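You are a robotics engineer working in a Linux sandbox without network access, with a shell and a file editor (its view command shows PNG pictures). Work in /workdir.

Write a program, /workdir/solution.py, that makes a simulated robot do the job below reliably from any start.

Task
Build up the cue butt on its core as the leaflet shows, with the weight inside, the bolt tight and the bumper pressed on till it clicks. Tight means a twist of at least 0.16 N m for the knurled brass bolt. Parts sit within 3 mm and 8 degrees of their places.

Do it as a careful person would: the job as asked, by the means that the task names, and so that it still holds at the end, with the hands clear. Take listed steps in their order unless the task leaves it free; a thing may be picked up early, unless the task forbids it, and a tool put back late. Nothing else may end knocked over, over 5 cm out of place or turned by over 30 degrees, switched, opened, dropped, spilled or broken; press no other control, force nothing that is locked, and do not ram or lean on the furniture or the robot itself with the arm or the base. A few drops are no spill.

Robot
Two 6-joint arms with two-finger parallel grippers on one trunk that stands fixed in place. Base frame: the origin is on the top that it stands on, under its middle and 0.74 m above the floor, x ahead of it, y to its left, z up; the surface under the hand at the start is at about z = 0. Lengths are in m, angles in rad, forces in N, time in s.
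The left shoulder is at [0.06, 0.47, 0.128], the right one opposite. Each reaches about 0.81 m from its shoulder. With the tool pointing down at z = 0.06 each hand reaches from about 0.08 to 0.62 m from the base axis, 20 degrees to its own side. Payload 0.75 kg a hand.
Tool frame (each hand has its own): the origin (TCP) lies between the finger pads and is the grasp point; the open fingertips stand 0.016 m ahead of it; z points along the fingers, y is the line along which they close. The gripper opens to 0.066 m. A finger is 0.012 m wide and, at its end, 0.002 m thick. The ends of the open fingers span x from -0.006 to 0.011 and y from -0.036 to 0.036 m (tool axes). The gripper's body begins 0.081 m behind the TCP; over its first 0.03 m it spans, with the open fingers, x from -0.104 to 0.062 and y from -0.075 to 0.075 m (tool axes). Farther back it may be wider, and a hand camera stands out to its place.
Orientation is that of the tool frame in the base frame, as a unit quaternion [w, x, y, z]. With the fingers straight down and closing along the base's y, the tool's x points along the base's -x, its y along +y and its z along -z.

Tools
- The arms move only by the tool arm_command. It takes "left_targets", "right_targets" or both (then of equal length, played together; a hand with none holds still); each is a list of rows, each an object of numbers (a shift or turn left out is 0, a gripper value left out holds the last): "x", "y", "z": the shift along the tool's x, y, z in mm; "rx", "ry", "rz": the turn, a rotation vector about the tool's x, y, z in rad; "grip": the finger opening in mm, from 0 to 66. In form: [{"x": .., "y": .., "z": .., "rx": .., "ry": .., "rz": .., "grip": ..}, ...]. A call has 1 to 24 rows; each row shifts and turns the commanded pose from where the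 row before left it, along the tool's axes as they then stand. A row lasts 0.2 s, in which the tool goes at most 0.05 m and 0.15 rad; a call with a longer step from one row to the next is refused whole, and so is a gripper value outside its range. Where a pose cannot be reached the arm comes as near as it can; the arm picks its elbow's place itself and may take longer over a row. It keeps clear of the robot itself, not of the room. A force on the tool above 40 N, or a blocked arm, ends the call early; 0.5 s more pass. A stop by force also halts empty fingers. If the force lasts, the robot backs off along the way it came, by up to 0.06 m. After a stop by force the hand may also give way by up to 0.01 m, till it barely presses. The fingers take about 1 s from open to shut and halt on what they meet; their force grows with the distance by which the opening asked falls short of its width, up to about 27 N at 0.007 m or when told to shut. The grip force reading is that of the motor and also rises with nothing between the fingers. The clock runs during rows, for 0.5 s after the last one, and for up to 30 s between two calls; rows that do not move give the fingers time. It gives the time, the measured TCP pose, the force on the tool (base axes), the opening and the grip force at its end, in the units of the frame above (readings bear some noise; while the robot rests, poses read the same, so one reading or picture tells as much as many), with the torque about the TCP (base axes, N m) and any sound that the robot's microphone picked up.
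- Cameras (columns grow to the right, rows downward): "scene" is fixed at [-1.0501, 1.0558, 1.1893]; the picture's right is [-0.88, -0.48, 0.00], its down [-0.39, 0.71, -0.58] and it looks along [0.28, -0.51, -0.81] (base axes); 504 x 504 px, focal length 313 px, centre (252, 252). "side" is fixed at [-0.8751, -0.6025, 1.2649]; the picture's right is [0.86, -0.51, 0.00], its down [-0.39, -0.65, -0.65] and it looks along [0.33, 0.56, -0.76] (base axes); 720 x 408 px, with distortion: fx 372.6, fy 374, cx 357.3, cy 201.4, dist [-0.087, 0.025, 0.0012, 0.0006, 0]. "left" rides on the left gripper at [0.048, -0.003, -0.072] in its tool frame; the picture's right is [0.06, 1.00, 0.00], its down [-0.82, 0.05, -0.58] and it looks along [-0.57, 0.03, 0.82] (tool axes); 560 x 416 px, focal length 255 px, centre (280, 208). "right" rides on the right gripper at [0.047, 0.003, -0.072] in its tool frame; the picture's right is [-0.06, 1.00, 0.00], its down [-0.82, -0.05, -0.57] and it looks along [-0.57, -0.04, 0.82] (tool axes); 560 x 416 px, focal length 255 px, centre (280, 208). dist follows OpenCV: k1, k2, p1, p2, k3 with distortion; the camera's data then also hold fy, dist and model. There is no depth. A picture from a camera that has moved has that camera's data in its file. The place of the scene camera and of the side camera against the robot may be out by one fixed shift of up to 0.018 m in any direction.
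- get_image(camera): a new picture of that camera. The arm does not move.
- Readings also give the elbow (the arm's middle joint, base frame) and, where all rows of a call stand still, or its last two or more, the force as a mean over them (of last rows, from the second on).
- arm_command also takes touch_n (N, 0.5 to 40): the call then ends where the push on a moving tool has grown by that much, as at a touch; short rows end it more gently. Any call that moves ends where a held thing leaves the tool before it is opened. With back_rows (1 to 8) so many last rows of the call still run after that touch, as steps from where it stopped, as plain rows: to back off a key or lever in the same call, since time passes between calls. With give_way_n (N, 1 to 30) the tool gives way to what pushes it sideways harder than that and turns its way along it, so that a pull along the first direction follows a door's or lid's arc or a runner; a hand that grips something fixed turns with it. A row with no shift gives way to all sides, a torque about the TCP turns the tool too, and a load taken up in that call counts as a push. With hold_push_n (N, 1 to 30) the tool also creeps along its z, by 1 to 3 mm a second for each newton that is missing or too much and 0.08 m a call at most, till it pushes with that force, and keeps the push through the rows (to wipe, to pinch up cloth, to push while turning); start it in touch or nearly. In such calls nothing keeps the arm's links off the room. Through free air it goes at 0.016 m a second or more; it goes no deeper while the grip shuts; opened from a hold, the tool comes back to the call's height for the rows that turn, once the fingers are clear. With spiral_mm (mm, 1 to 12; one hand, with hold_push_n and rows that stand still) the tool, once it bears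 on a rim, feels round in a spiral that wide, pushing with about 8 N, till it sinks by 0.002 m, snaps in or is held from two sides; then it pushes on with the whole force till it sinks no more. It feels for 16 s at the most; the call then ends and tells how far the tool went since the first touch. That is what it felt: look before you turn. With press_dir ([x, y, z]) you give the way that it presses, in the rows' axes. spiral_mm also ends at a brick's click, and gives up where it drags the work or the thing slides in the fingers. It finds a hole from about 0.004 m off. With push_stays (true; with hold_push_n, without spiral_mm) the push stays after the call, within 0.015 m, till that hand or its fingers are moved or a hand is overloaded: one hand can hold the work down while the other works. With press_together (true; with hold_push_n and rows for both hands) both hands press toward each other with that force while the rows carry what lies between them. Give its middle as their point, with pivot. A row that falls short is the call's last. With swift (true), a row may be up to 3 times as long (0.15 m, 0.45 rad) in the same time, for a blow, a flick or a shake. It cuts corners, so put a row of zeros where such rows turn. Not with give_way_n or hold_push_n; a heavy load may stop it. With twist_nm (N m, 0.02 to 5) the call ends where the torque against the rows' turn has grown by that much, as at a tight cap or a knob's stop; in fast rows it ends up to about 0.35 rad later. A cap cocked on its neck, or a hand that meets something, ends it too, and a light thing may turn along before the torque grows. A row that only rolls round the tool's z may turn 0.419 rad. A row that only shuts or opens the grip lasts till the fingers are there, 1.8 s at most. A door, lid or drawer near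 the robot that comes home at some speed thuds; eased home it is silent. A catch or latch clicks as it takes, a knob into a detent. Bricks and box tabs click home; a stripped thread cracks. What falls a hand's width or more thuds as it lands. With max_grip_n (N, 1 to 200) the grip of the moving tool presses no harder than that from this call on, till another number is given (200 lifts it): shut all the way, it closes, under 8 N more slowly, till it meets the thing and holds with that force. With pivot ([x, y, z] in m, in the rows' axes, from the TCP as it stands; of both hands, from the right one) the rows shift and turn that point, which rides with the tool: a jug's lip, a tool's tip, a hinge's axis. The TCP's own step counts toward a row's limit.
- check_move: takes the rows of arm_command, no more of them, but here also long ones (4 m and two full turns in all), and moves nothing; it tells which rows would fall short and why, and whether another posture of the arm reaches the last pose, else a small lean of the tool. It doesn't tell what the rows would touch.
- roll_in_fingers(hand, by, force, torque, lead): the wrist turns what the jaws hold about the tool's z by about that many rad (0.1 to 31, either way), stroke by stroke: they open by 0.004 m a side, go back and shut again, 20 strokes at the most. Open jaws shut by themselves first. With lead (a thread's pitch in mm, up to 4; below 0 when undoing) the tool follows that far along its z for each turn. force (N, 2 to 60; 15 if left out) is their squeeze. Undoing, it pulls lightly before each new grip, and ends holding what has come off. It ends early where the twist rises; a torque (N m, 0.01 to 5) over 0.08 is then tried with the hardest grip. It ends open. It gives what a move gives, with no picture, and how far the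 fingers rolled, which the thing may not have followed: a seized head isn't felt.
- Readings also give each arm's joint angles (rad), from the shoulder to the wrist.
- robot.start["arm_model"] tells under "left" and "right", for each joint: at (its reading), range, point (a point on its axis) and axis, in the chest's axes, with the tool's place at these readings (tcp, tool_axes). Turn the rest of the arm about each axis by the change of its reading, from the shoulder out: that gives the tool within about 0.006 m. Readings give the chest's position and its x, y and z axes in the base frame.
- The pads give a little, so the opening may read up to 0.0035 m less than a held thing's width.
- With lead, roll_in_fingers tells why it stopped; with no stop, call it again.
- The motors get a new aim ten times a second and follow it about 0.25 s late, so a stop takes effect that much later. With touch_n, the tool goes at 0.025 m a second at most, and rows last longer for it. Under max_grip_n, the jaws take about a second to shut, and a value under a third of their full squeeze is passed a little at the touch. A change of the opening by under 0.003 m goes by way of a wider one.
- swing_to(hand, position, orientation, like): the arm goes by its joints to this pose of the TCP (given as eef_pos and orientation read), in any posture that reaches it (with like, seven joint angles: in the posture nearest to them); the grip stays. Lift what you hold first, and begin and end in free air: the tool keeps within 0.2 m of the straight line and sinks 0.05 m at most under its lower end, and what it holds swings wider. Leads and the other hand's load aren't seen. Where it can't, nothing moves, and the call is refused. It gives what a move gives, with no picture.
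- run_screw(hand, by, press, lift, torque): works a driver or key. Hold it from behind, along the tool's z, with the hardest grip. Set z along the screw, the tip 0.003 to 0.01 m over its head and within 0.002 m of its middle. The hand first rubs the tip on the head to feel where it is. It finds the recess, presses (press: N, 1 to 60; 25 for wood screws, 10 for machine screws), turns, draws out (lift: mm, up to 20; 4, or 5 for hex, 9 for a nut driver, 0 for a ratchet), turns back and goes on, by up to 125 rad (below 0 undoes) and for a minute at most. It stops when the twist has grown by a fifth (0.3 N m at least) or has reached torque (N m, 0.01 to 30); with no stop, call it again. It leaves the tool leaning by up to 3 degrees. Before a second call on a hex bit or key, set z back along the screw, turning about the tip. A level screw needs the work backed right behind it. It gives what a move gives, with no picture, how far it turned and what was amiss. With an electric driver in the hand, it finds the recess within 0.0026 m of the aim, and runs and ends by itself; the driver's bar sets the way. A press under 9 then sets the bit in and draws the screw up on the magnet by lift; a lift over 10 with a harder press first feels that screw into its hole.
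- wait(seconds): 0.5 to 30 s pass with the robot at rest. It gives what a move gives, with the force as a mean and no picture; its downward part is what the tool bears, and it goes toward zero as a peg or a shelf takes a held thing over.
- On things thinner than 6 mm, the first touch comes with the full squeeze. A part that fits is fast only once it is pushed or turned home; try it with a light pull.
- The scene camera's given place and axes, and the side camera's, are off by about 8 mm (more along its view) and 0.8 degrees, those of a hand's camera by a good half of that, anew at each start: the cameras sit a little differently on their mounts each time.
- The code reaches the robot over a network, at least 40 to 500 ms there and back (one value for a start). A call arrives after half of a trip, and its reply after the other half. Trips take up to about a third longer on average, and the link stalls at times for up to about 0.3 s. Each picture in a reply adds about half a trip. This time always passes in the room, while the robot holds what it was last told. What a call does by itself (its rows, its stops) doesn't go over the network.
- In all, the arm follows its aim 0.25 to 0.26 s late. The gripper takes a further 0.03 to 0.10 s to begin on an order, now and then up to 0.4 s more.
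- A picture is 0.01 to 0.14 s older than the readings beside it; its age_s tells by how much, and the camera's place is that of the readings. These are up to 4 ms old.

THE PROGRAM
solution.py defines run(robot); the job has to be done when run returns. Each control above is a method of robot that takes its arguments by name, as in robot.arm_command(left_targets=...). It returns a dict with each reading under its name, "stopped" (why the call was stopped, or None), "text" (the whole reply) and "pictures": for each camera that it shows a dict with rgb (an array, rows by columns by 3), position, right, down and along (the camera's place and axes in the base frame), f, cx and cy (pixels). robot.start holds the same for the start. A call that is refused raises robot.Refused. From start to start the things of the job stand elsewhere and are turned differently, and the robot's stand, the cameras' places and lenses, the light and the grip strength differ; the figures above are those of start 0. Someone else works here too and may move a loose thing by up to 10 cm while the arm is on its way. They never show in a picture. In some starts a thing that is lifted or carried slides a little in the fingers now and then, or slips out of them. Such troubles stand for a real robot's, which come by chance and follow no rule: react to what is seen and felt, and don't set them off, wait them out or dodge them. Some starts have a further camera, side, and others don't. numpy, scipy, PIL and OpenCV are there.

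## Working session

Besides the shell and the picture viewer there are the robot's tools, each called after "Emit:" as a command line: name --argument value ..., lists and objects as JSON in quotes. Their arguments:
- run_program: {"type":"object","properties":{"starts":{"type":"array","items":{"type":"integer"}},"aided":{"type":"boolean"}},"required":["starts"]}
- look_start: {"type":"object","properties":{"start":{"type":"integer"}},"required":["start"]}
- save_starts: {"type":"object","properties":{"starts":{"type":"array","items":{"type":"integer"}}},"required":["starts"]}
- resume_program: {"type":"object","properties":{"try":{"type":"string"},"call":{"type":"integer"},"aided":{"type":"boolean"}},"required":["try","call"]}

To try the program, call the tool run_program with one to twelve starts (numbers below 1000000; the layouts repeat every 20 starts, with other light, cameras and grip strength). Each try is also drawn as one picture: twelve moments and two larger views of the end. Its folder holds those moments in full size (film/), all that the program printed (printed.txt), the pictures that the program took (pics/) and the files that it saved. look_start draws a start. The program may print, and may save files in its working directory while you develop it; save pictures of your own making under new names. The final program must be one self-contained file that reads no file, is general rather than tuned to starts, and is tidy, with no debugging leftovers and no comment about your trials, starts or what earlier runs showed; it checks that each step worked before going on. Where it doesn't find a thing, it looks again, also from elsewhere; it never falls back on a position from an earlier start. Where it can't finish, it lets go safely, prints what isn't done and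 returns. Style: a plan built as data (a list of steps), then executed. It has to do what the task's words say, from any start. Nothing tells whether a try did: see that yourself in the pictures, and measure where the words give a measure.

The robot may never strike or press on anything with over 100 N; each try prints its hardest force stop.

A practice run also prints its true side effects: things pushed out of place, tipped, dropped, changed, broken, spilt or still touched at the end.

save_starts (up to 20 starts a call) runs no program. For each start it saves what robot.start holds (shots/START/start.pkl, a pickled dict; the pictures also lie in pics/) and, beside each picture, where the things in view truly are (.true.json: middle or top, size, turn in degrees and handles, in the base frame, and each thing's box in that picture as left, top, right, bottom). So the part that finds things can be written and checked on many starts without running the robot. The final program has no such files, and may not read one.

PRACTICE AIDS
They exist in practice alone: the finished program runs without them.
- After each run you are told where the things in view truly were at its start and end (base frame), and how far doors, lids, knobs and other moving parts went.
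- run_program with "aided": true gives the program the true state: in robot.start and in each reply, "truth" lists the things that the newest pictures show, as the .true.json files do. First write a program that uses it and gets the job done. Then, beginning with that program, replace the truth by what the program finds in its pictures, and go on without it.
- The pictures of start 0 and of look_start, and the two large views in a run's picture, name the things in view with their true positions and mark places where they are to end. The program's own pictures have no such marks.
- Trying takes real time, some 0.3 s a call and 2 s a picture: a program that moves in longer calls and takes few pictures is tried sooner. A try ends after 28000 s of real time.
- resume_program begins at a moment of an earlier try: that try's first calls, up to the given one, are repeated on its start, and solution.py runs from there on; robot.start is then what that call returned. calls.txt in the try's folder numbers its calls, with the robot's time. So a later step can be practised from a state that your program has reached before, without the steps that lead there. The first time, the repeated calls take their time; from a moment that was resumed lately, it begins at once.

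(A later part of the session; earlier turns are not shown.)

View /workdir/v/m1.png

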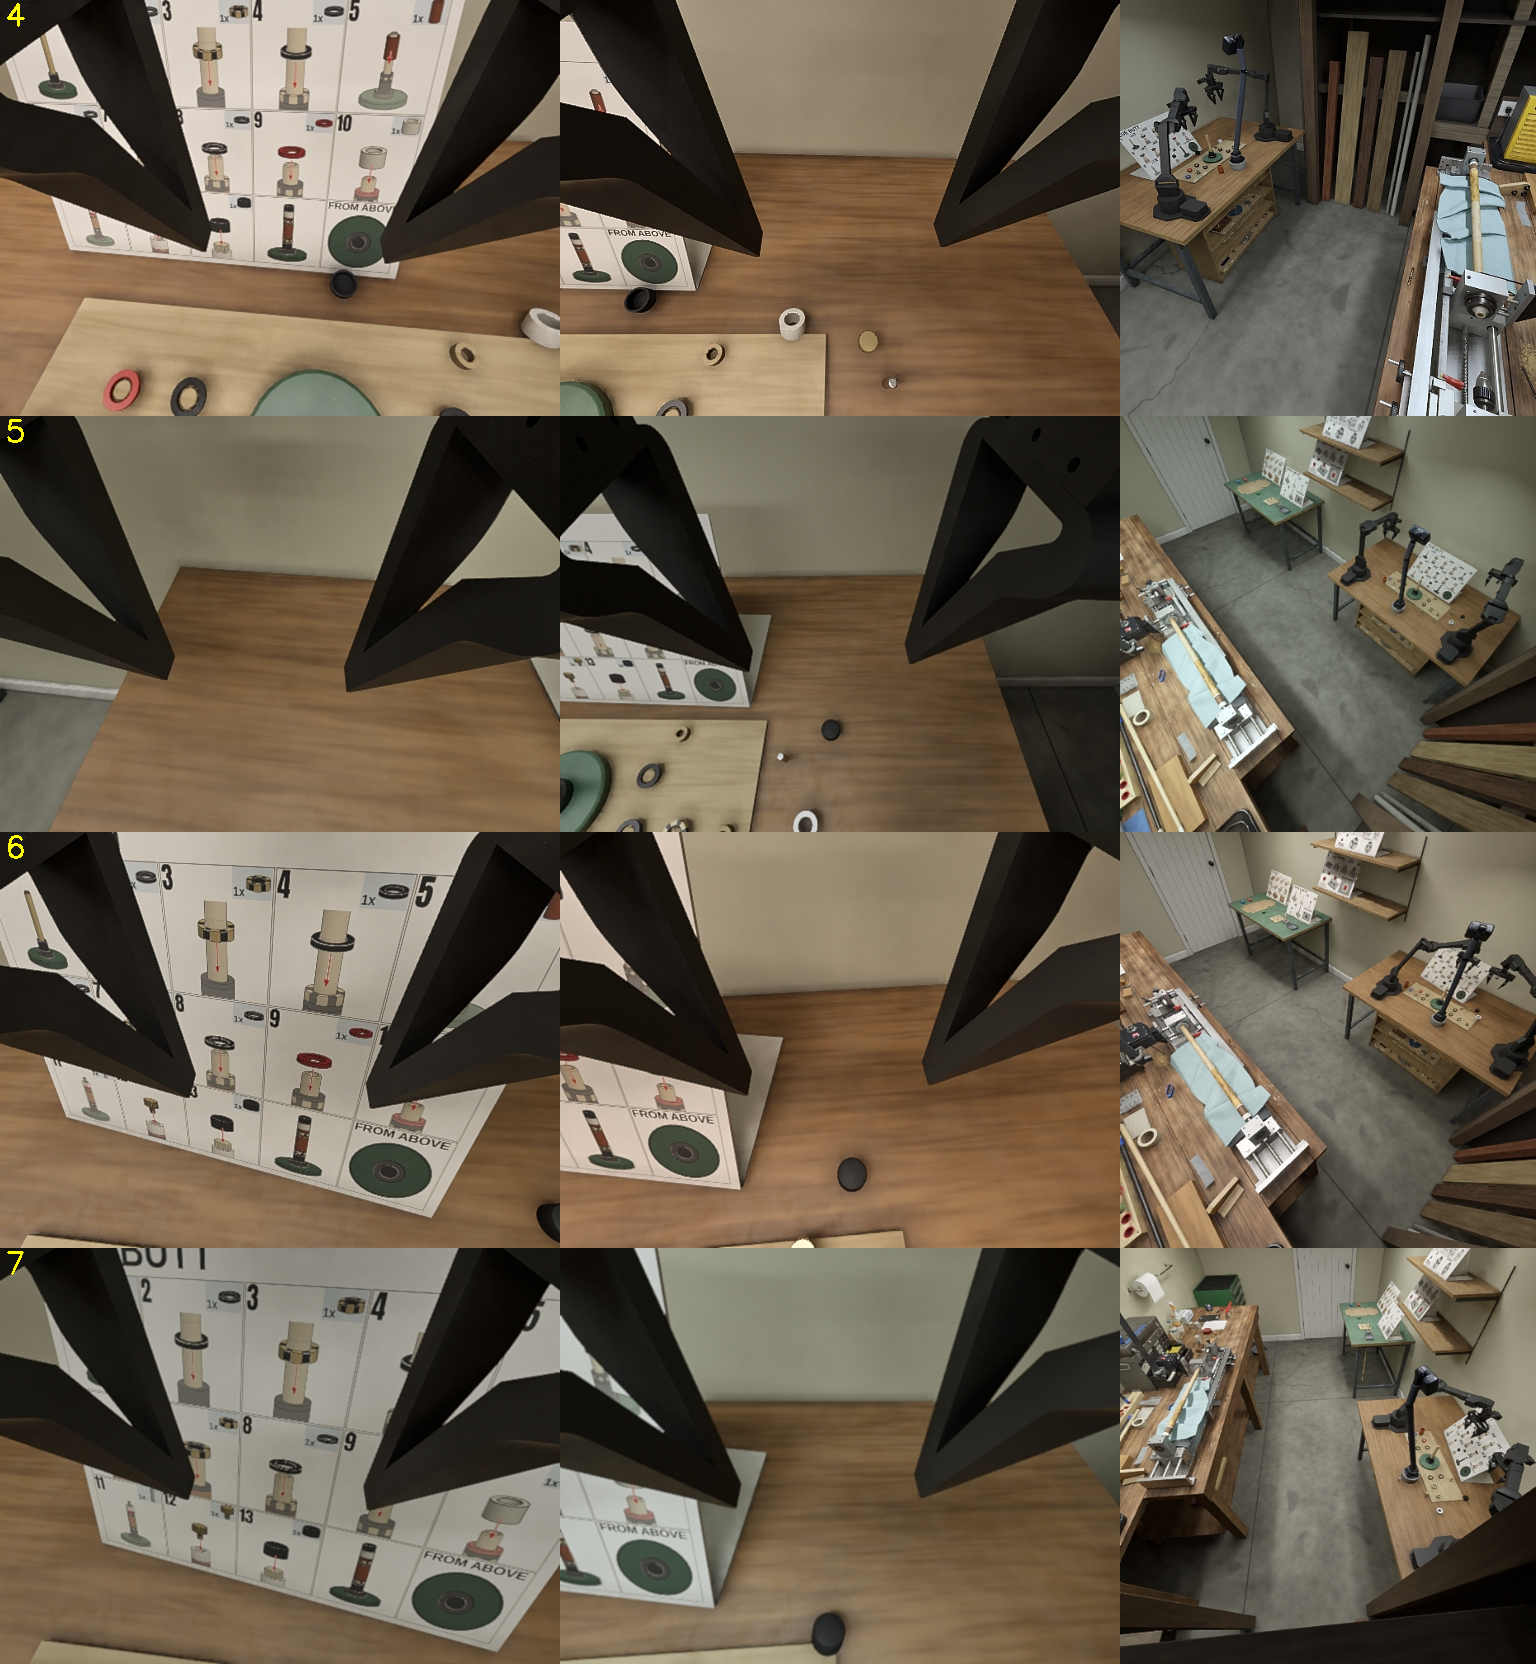

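View /workdir/v/m2.png

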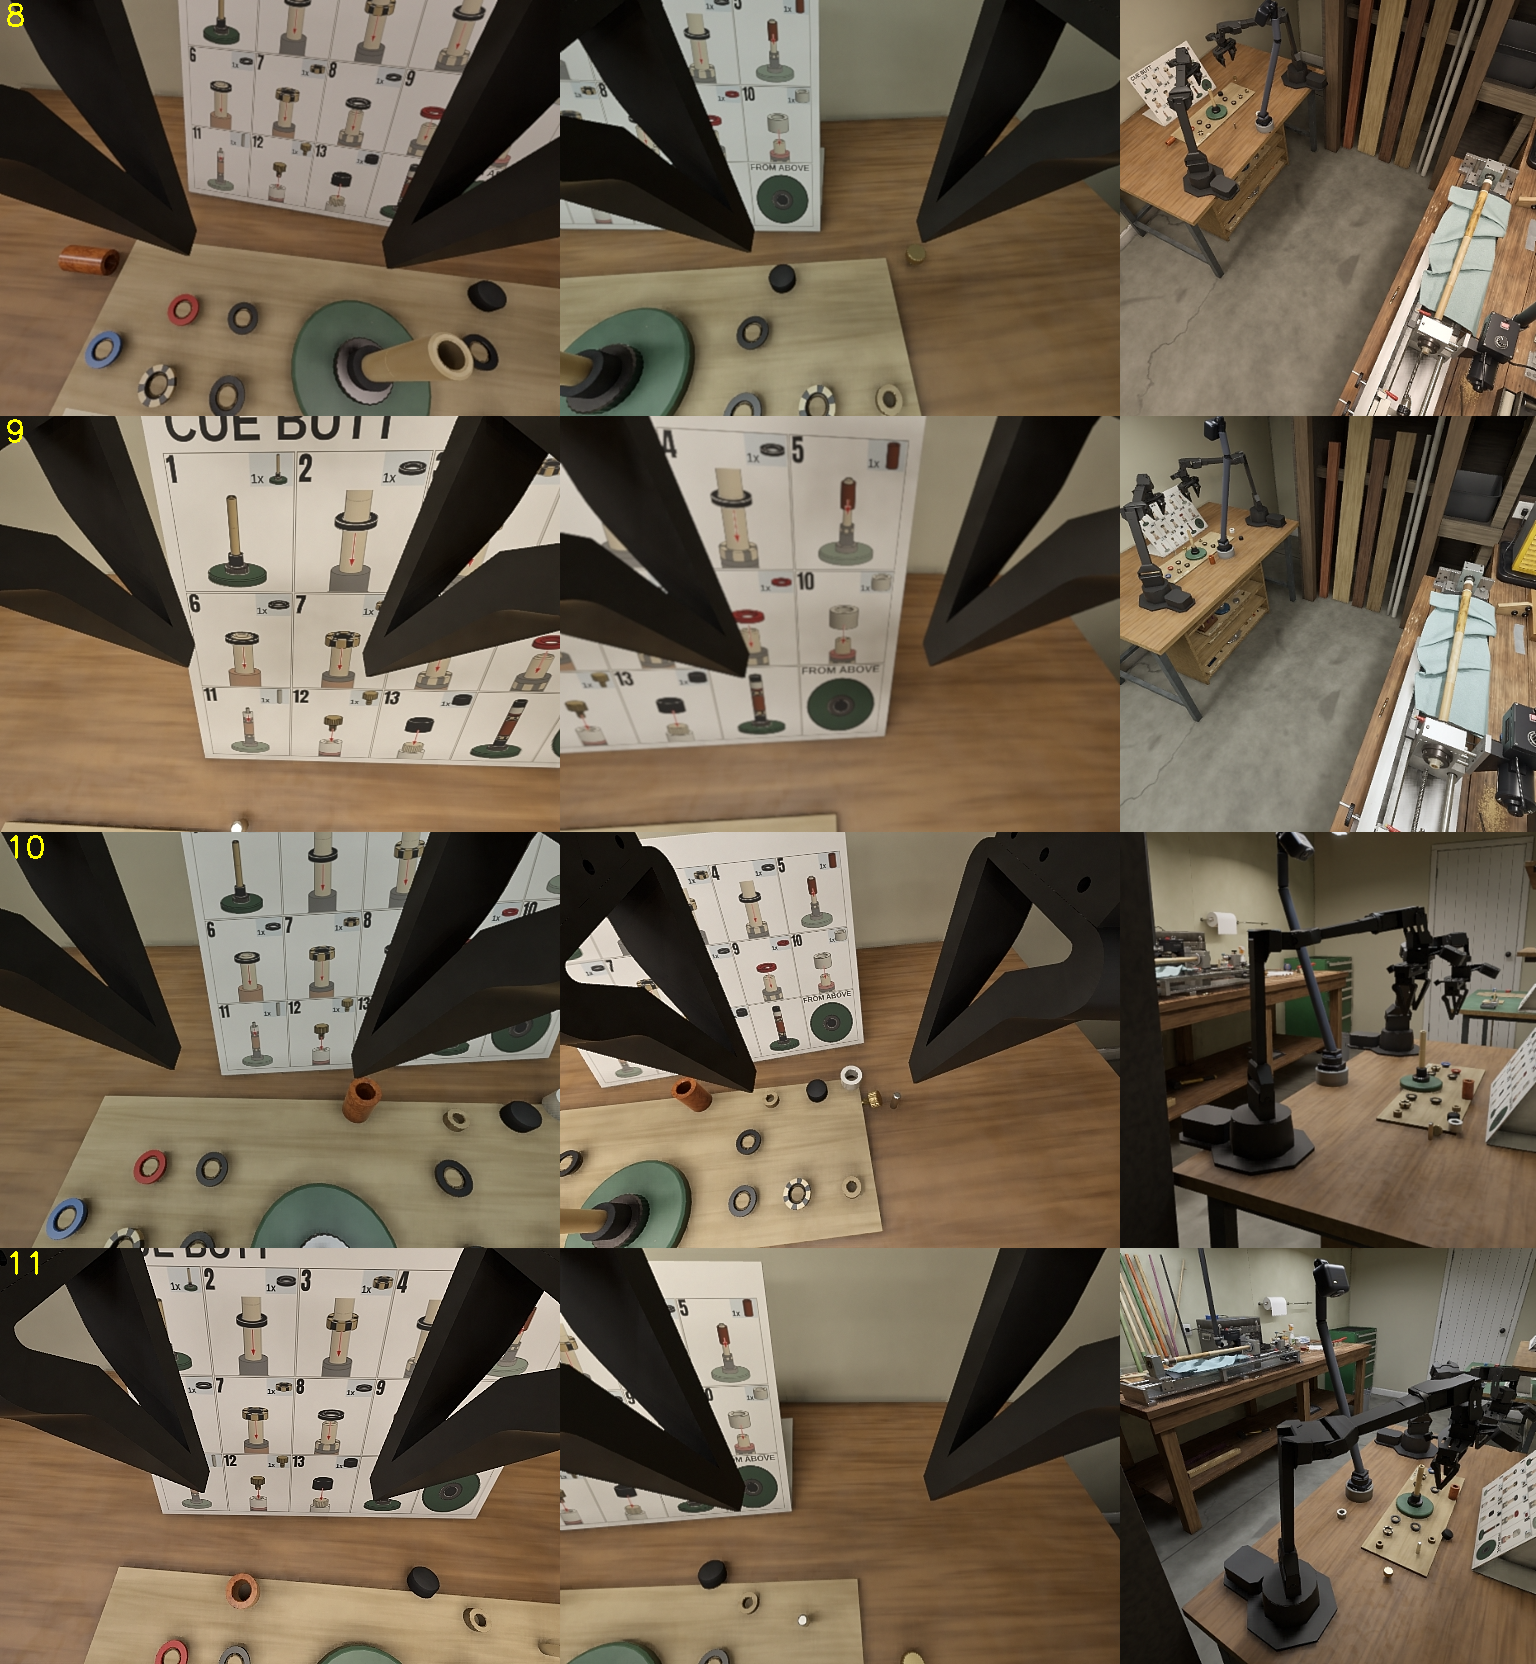

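View /workdir/v/m3.png

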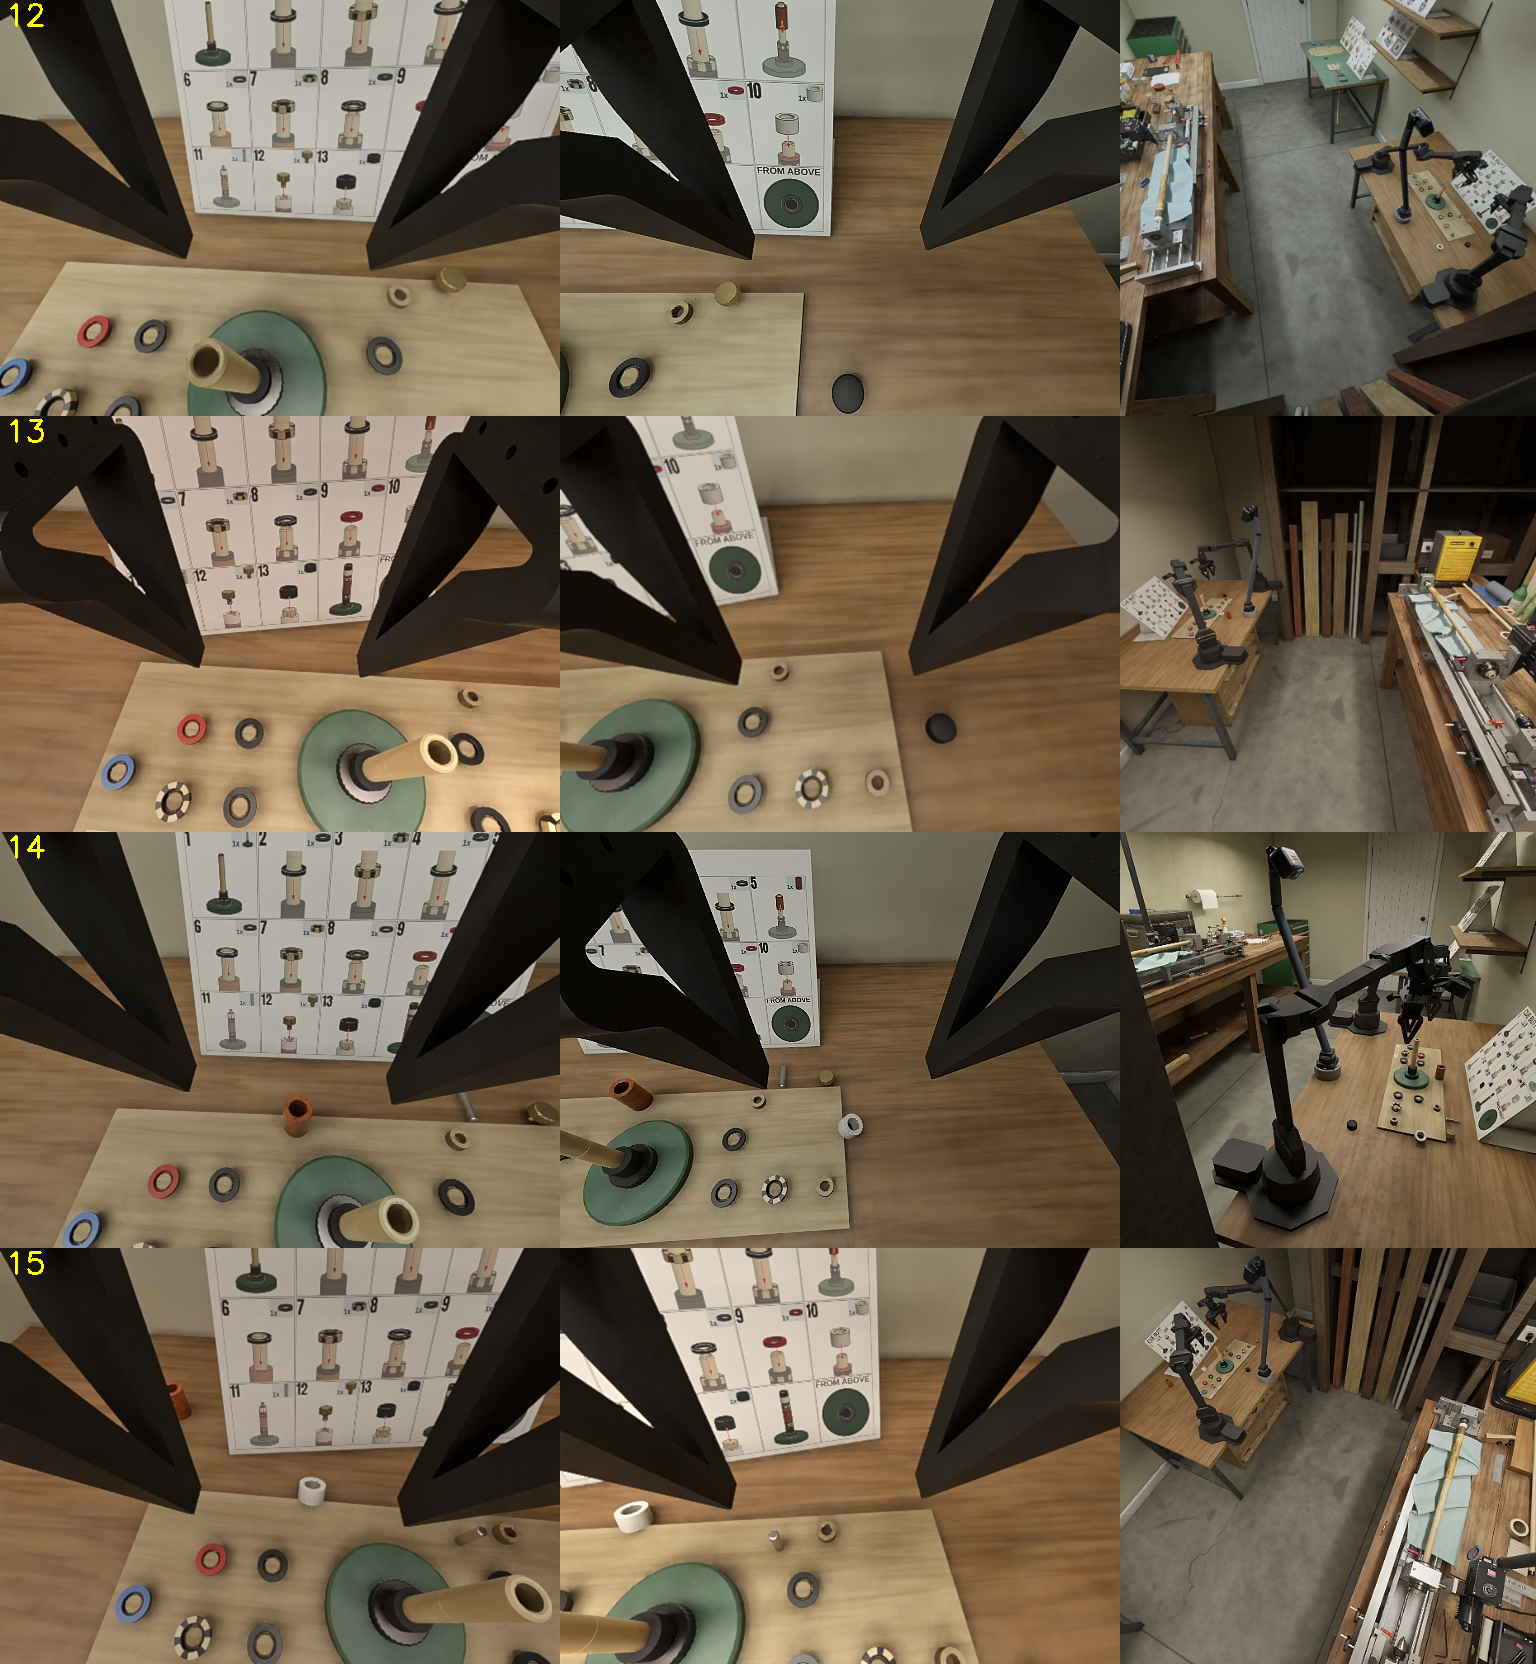

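View /workdir/v/m4.png

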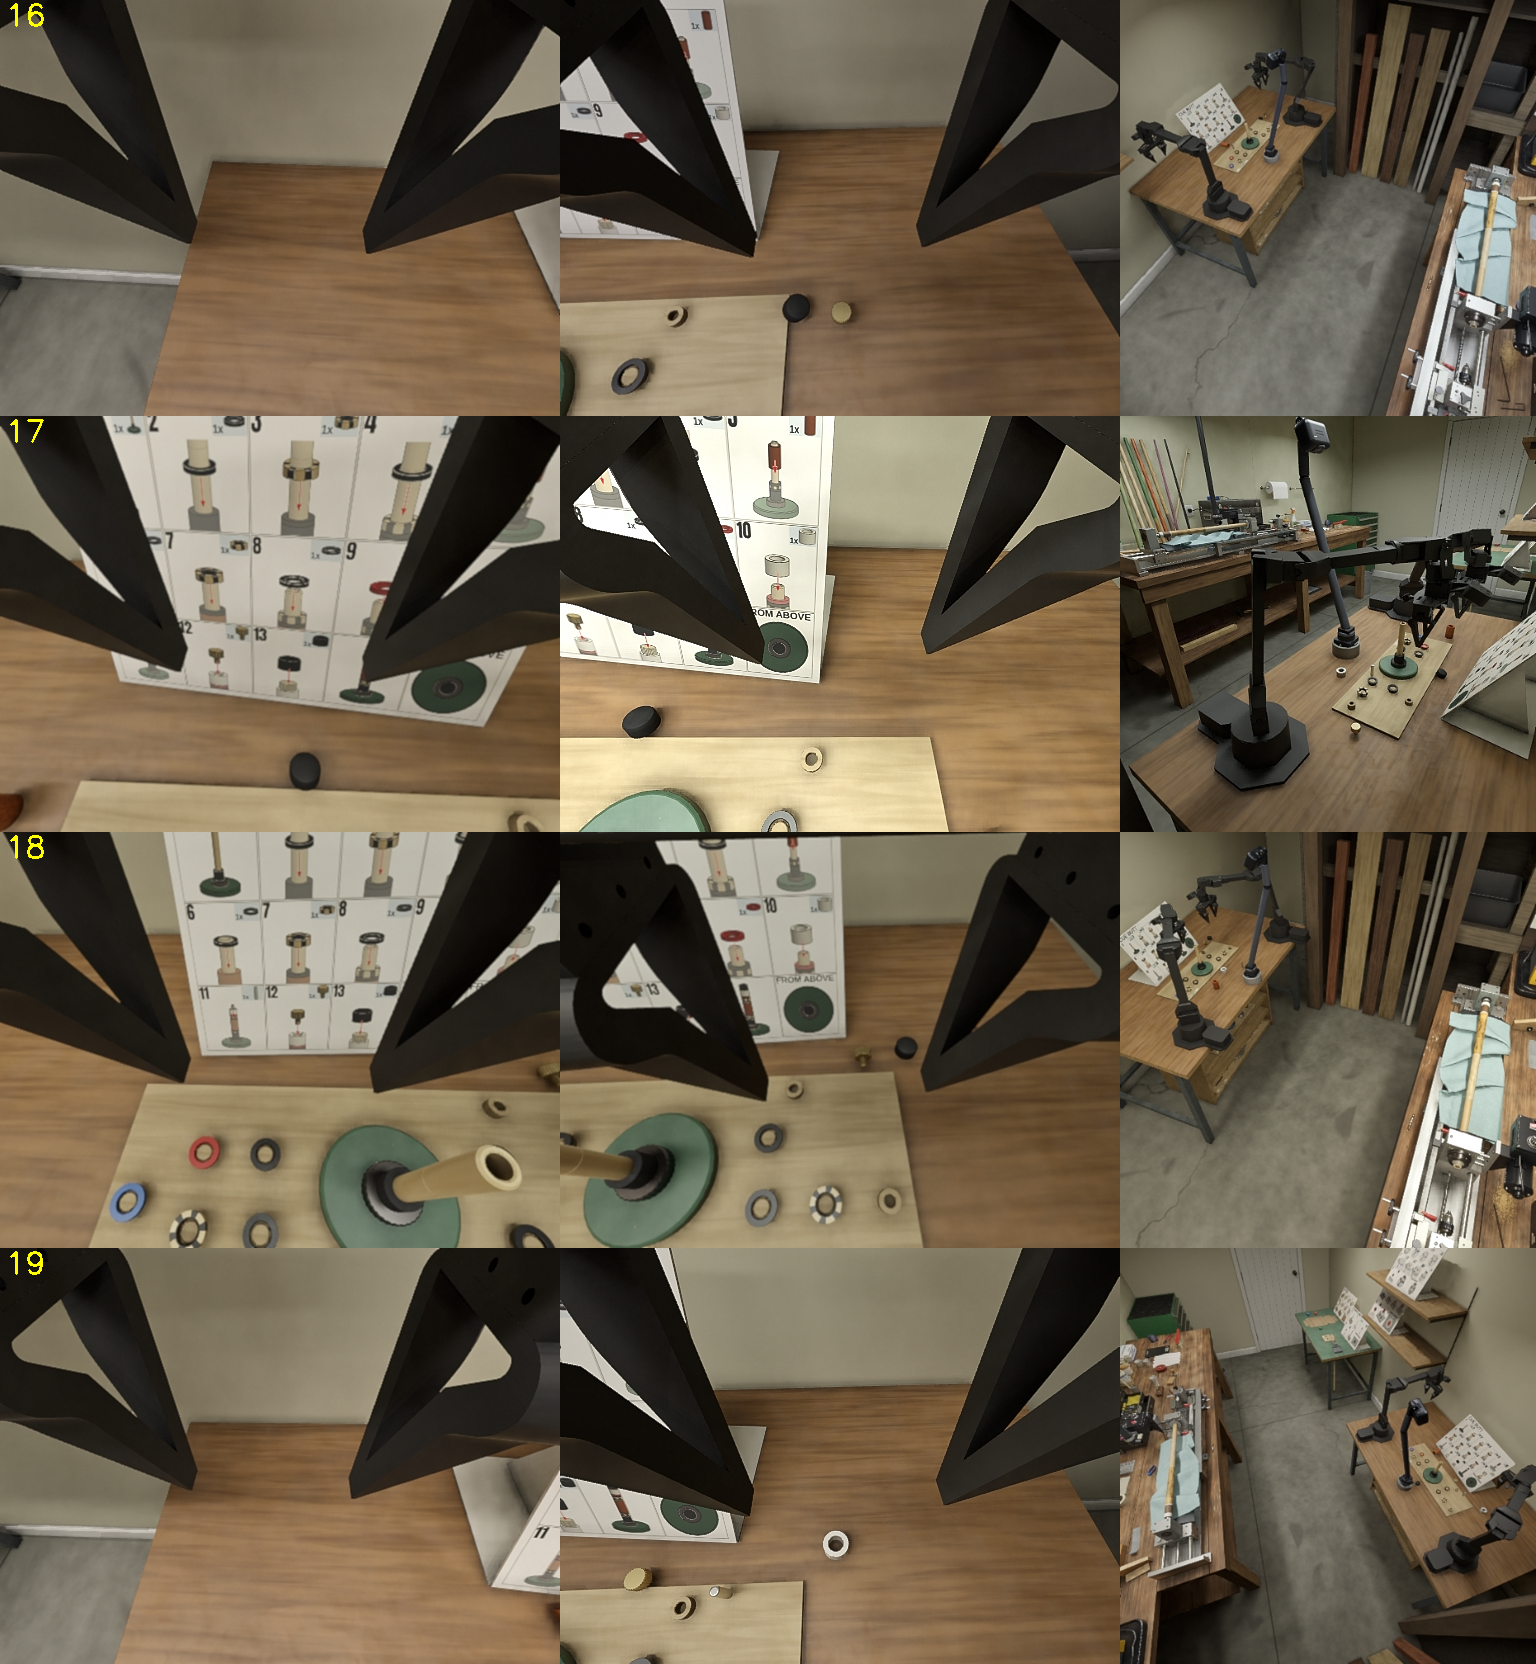

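```bash
cd /workdir; cat > tools/all.py <<'E'
import json,glob
for s in range(20):
    seen={}
    for f in glob.glob(f'shots/{s}/pics/*.true.json'):
        for o in json.load(open(f))['things']:
            if 'ring' in o['name']: continue
            seen[o['name']]=o
    print(s,' | '.join(f"{n.split()[-1]} {o['centre']} t{o['tilt']}"+(f" y{o['yaw']}" if 'leaflet' in n else '') for n,o in sorted(seen.items())))
E
python3 tools/all.py
cat > solution.py <<'E'
import time, os, pickle, numpy as np
def run(robot):
    print(os.getcwd(), [m for m in dir(robot) if not m.startswith('_')])
    print(robot.start.get('truth'))
    t=time.time()
    r=robot.arm_command(left_targets=[{"z":-30},{"z":-30},{"x":20}])
    print(time.time()-t, list(r.keys()), list(r['pictures'].keys())); print(r['text'])
    t=time.time()
    r=robot.get_image(camera='left')
    print(time.time()-t, list(r.keys()), list(r['pictures'].keys())); print(r['text'])
    print({k:v for k,v in r['pictures']['left'].items() if k!='rgb'})
    t=time.time()
    r=robot.check_move(left_targets=[{"z":-300},{"x":-200}])
    print(time.time()-t, list(r.keys())); print(r['text'])
    t=time.time()
    r=robot.wait(seconds=0.5)
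    print(time.time()-t, list(r.keys())); print(r['text'])
    t=time.time()
    r=robot.swing_to(hand='left',position=[0.3,0.2,0.3],orientation=[0,0,1,0])
    print(time.time()-t, list(r.keys())); print(r['text'])
    t=time.time()
    r=robot.arm_command(left_targets=[{"grip":30}],right_targets=[{"grip":0}])
    print(time.time()-t, list(r.keys()), list(r['pictures'].keys())); print(r['text'])
    print(r.get('truth'))
E
```

```text
0 sleeve [0.097, 0.152, 0.025] t0 | holder [0.197, -0.026, 0.092] t0 | board [0.273, -0.02, 0.013] t0 | leaflet [0.54, -0.04, 0.133] t0 y-90.0 | bolt [0.341, -0.121, 0.022] t0 | bumper [0.294, -0.185, 0.018] t0 | weight [0.288, -0.001, 0.029] t0 | cap [0.43, -0.309, 0.01] t0
1 sleeve [0.239, 0.249, 0.025] t0 | holder [0.187, -0.072, 0.092] t0 | bumper [0.06, -0.091, 0.014] t21 | weight [0.291, 0.082, 0.02] t0 | cap [0.276, 0.032, 0.015] t21
2 sleeve [0.338, 0.379, 0.025] t0 | holder [0.303, 0.04, 0.092] t0 | board [0.318, 0.04, 0.013] t0 | leaflet [0.604, 0.026, 0.133] t0 y-84.0 | bolt [0.391, -0.241, 0.013] t0 | bumper [0.161, 0.07, 0.009] t0 | weight [0.421, 0.235, 0.02] t0 | cap [0.407, 0.011, 0.019] t0
3 sleeve [0.161, 0.047, 0.034] t0 | holder [0.075, -0.27, 0.083] t0 | leaflet [0.454, 0.13, 0.133] t0 y-93.0 | bolt [0.237, 0.086, 0.022] t0 | bumper [0.277, -0.239, 0.009] t0 | weight [0.053, 0.182, 0.02] t0 | cap [0.238, -0.116, 0.019] t0
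4 sleeve [0.056, 0.099, 0.025] t0 | holder [0.203, -0.01, 0.092] t0 | board [0.218, -0.01, 0.013] t0 | leaflet [0.466, 0.107, 0.133] t0 y-91.0 | bolt [0.302, -0.33, 0.013] t0 | bumper [0.353, -0.039, 0.011] t169 | weight [0.261, -0.351, 0.02] t0 | cap [0.323, -0.238, 0.015] t25
5 sleeve [0.138, 0.251, 0.034] t0 | holder [0.21, -0.003, 0.092] t0 | bumper [0.304, -0.378, 0.009] t0 | weight [0.263, -0.309, 0.02] t0 | cap [0.185, -0.348, 0.01] t0
6 sleeve [0.167, 0.38, 0.025] t0 | holder [0.158, 0.082, 0.092] t0 | board [0.173, 0.082, 0.013] t0 | leaflet [0.442, 0.158, 0.133] t0 y-100.0 | bolt [0.257, -0.098, 0.022] t0 | bumper [0.316, -0.146, 0.009] t0 | weight [0.262, 0.079, 0.029] t0 | cap [0.233, -0.183, 0.019] t0
7 sleeve [0.185, 0.336, 0.034] t0 | holder [0.153, 0.09, 0.092] t0 | board [0.168, 0.09, 0.013] t0 | leaflet [0.422, 0.131, 0.133] t0 y-99.0 | bolt [0.058, -0.125, 0.013] t0 | bumper [0.27, -0.173, 0.014] t23 | weight [-0.074, -0.025, 0.02] t0 | cap [0.091, -0.236, 0.01] t0
8 sleeve [0.389, 0.344, 0.016] t90 | holder [0.308, 0.039, 0.092] t0 | board [0.323, 0.039, 0.013] t0 | leaflet [0.58, 0.045, 0.133] t0 y-97.0 | bolt [0.403, -0.269, 0.013] t0 | bumper [0.39, -0.105, 0.019] t0 | weight [0.143, 0.086, 0.02] t0 | cap [0.085, -0.065, 0.01] t0
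9 sleeve [0.017, 0.109, 0.025] t0 | holder [0.153, 0.09, 0.092] t0 | board [0.168, 0.09, 0.013] t0 | leaflet [0.422, -0.025, 0.133] t0 y-89.0 | bolt [0.245, 0.081, 0.022] t0 | bumper [0.029, -0.192, 0.009] t0 | weight [0.269, 0.138, 0.02] t0 | cap [0.137, -0.245, 0.01] t0
10 sleeve [0.402, 0.009, 0.034] t0 | holder [0.262, 0.053, 0.092] t0 | board [0.318, 0.044, 0.013] t0 | leaflet [0.558, -0.028, 0.133] t0 y-85.0 | bolt [0.375, -0.239, 0.01] t62 | bumper [0.396, -0.162, 0.018] t0 | weight [0.366, -0.27, 0.02] t0 | cap [0.409, -0.214, 0.019] t0
11 sleeve [0.297, 0.153, 0.034] t0 | holder [0.197, 0.027, 0.092] t0 | board [0.218, 0.04, 0.013] t0 | leaflet [0.49, 0.075, 0.133] t0 y-86.0 | bolt [0.226, -0.279, 0.013] t0 | bumper [0.324, -0.05, 0.014] t23 | weight [0.269, -0.166, 0.029] t0 | cap [0.006, -0.138, 0.01] t0
12 sleeve [0.104, 0.161, 0.025] t0 | holder [0.253, 0.04, 0.092] t0 | board [0.268, 0.04, 0.013] t0 | leaflet [0.539, -0.052, 0.133] t0 y-92.0 | bolt [0.356, -0.151, 0.022] t0 | bumper [0.268, -0.278, 0.009] t0 | weight [0.388, 0.167, 0.02] t0 | cap [0.102, -0.249, 0.01] t0
13 sleeve [0.138, 0.05, 0.025] t0 | holder [0.303, 0.04, 0.092] t0 | board [0.318, 0.04, 0.013] t0 | leaflet [0.576, 0.133, 0.133] t0 y-80.0 | bolt [0.201, -0.118, 0.013] t0 | bumper [0.314, -0.282, 0.009] t0 | weight [0.436, 0.0, 0.005] t90 | cap [0.202, 0.025, 0.01] t0
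14 sleeve [0.401, 0.082, 0.034] t0 | holder [0.303, 0.04, 0.092] t0 | board [0.318, 0.04, 0.013] t0 | leaflet [0.595, 0.012, 0.133] t0 y-90.0 | bolt [0.424, -0.207, 0.013] t0 | bumper [0.152, -0.245, 0.009] t0 | weight [0.436, -0.134, 0.005] t90 | cap [0.344, -0.24, 0.015] t25
15 sleeve [0.544, 0.319, 0.025] t0 | holder [0.303, 0.04, 0.092] t0 | board [0.318, 0.04, 0.013] t0 | leaflet [0.597, 0.035, 0.133] t0 y-82.0 | bumper [0.15, -0.008, 0.009] t0 | weight [0.378, -0.048, 0.029] t0 | cap [0.421, 0.117, 0.016] t28
16 sleeve [0.354, 0.019, 0.015] t90 | holder [0.203, -0.06, 0.092] t0 | board [0.218, -0.06, 0.013] t0 | leaflet [0.5, -0.074, 0.133] t0 y-93.0 | bolt [0.285, -0.393, 0.013] t0 | bumper [0.294, -0.34, 0.014] t24 | cap [0.114, -0.204, 0.016] t26
17 sleeve [0.284, 0.328, 0.025] t0 | holder [0.203, -0.01, 0.092] t0 | board [0.218, -0.01, 0.013] t0 | leaflet [0.492, 0.045, 0.133] t0 y-96.0 | bolt [0.218, -0.317, 0.013] t0 | bumper [0.329, 0.036, 0.013] t18 | weight [0.149, -0.09, 0.029] t0 | cap [0.061, -0.13, 0.01] t0
18 sleeve [0.148, 0.138, 0.025] t0 | holder [0.303, 0.04, 0.092] t0 | board [0.318, 0.04, 0.013] t0 | leaflet [0.561, 0.044, 0.133] t0 y-88.0 | bolt [0.432, -0.191, 0.012] t90 | bumper [0.449, -0.254, 0.009] t0 | weight [0.108, -0.077, 0.02] t0 | cap [0.188, -0.002, 0.01] t0
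19 sleeve [0.347, 0.154, 0.016] t90 | holder [0.203, -0.01, 0.092] t0 | board [0.218, -0.01, 0.013] t0 | leaflet [0.472, 0.009, 0.133] t0 y-94.0 | bolt [0.32, -0.093, 0.013] t0 | bumper [0.085, -0.025, 0.009] t0 | weight [0.302, -0.195, 0.029] t0 | cap [0.351, -0.319, 0.01] t0
```

Emit:
run_program --starts '[2]' --aided true

```text
start 2: the program ran to its end; ended at 5 s after 6 calls; force stops 0; side effects: none; picture: runs/003_start2/film.png
truly, at the start (base frame, m): butt core holder middle [0.303, 0.04, 0.092], turned -90.0 degrees; black ring middle [0.268, 0.155, 0.02], turned -90.0 degrees; checked ring middle [0.268, 0.218, 0.021], turned -90.0 degrees; black ring middle [0.333, 0.155, 0.02], turned -90.0 degrees; brown burl sleeve middle [0.338, 0.379, 0.025], turned -156.0 degrees; black ring middle [0.268, -0.075, 0.02], turned -90.0 degrees; checked ring middle [0.268, -0.138, 0.021], turned -90.0 degrees; black ring middle [0.333, -0.075, 0.02], turned -90.0 degrees; red ring middle [0.333, 0.218, 0.02], turned -90.0 degrees; white butt cap middle [0.407, 0.011, 0.019], turned -1.0 degrees; steel balance weight middle [0.421, 0.235, 0.02], turned 113.0 degrees; knurled brass bolt middle [0.391, -0.241, 0.013], turned -85.0 degrees; rubber bumper middle [0.161, 0.07, 0.009], turned 70.0 degrees; blue ring middle [0.288, 0.281, 0.02], turned -90.0 degrees; cue butt board middle [0.318, 0.04, 0.013], turned -90.0 degrees; cue butt leaflet middle [0.604, 0.026, 0.133], turned -84.0 degrees
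truly, at the end (base frame, m): butt core holder middle [0.303, 0.04, 0.092], turned -90.0 degrees; black ring middle [0.268, 0.155, 0.02], turned -90.0 degrees; checked ring middle [0.268, 0.218, 0.021], turned -90.0 degrees; black ring middle [0.333, 0.155, 0.02], turned -90.0 degrees; brown burl sleeve middle [0.338, 0.379, 0.025], turned -156.0 degrees; black ring middle [0.268, -0.075, 0.02], turned -90.0 degrees; checked ring middle [0.268, -0.138, 0.021], turned -90.0 degrees; black ring middle [0.333, -0.075, 0.02], turned -90.0 degrees; red ring middle [0.333, 0.218, 0.02], turned -90.0 degrees; white butt cap middle [0.407, 0.011, 0.019], turned -1.0 degrees; steel balance weight middle [0.421, 0.235, 0.02], turned 113.0 degrees; knurled brass bolt middle [0.391, -0.241, 0.013], turned -85.0 degrees; rubber bumper middle [0.161, 0.07, 0.009], turned 70.0 degrees; blue ring middle [0.288, 0.281, 0.02], turned -90.0 degrees; cue butt board middle [0.318, 0.04, 0.013], turned -90.0 degrees; cue butt leaflet middle [0.604, 0.026, 0.133], turned -84.0 degrees
rn about the tool's z of: [3.84, -2.094]
right joints allow a turn about the tool's z of: [2.094, -3.84]
chest position: [-0.0002, -0.0002, 0.128]
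chest axes: [[1.0, 0.0, 0.0], [0.0, 1.0, 0.0], [0.0, 0.0, 1.0]]
[{'name': 'butt core holder', 'centre': [0.303, 0.04, 0.092], 'size': [0.124, 0.124, 0.165], 'yaw': -90.0, 'tilt': 0, 'foot_top_z': [0.009, 0.174]}, {'name': 'black ring', 'centre': [0.268, 0.155, 0.02], 'size': [0.03, 0.03, 0.005], 'yaw': -90.0, 'tilt': 0, 'foot_top_z': [0.017, 0.022]}, {'name': 'checked ring', 'centre': [0.268, 0.218, 0.021], 'size': [0.03, 0.03, 0.008], 'yaw': -90.0, 'tilt': 0, 'foot_top_z': [0.017, 0.025]}, {'name': 'black ring', 'centre': [0.333, 0.155, 0.02], 'size': [0.03, 0.03, 0.005], 'yaw': -90.0, 'tilt': 0, 'foot_top_z': [0.017, 0.022]}, {'name': 'brown burl sleeve', 'centre': [0.338, 0.379, 0.025], 'size': [0.03, 0.03, 0.05], 'yaw': -156.0, 'tilt': 0, 'foot_top_z': [0.0, 0.05]}, {'name': 'black ring', 'centre': [0.268, -0.075, 0.02], 'size': [0.03, 0.03, 0.005], 'yaw': -90.0, 'tilt': 0, 'foot_top_z': [0.017, 0.022]}, {'name': 'checked ring', 'centre': [0.268, -0.138, 0.021], 'size': [0.03, 0.03, 0.008], 'yaw': -90.0, 'tilt': 0, 'foot_top_z': [0.017, 0.025]}, {'name': 'black ring', 'centre': [0.333, -0.075, 0.02], 'size': [0.03, 0.03, 0.005], 'yaw': -90.0, 'tilt': 0, 'foot_top_z': [0.017, 0.022]}, {'name': 'red ring', 'centre': [0.333, 0.218, 0.02], 'size': [0.03, 0.03, 0.005], 'yaw': -90.0, 'tilt': 0, 'foot_top_z': [0.017, 0.022]}, {'name': 'white butt cap', 'centre': [0.407, 0.011, 0.019], 'size': [0.03, 0.03, 0.02], 'yaw': -1.0, 'tilt': 0, 'foot_top_z': [0.009, 0.029]}, {'name': 'steel balance weight', 'centre': [0.421, 0.235, 0.02], 'size': [0.01, 0.01, 0.04], 'yaw': 113.0, 'tilt': 0, 'foot_top_z': [0.0, 0.04]}, {'name': 'knurled brass bolt', 'centre': [0.391, -0.241, 0.013], 'size': [0.024, 0.024, 0.026], 'yaw': -85.0, 'tilt': 0, 'foot_top_z': [0.0, 0.026]}, {'name': 'rubber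 bumper', 'centre': [0.161, 0.07, 0.009], 'size': [0.031, 0.031, 0.018], 'yaw': 70.0, 'tilt': 0, 'foot_top_z': [0.0, 0.018]}, {'name': 'blue ring', 'centre': [0.288, 0.281, 0.02], 'size': [0.03, 0.03, 0.005], 'yaw': -90.0, 'tilt': 0, 'foot_top_z': [0.017, 0.022]}, {'name': 'cue butt board', 'centre': [0.318, 0.04, 0.013], 'size': [0.54, 0.19, 0.025], 'yaw': -90.0, 'tilt': 0, 'foot_top_z': [0.0, 0.025]}, {'name': 'cue butt leaflet', 'centre': [0.604, 0.026, 0.133], 'size': [0.42, 0.193, 0.265], 'yaw': -84.0, 'tilt': 0, 'foot_top_z': [0.0, 0.265]}]
```

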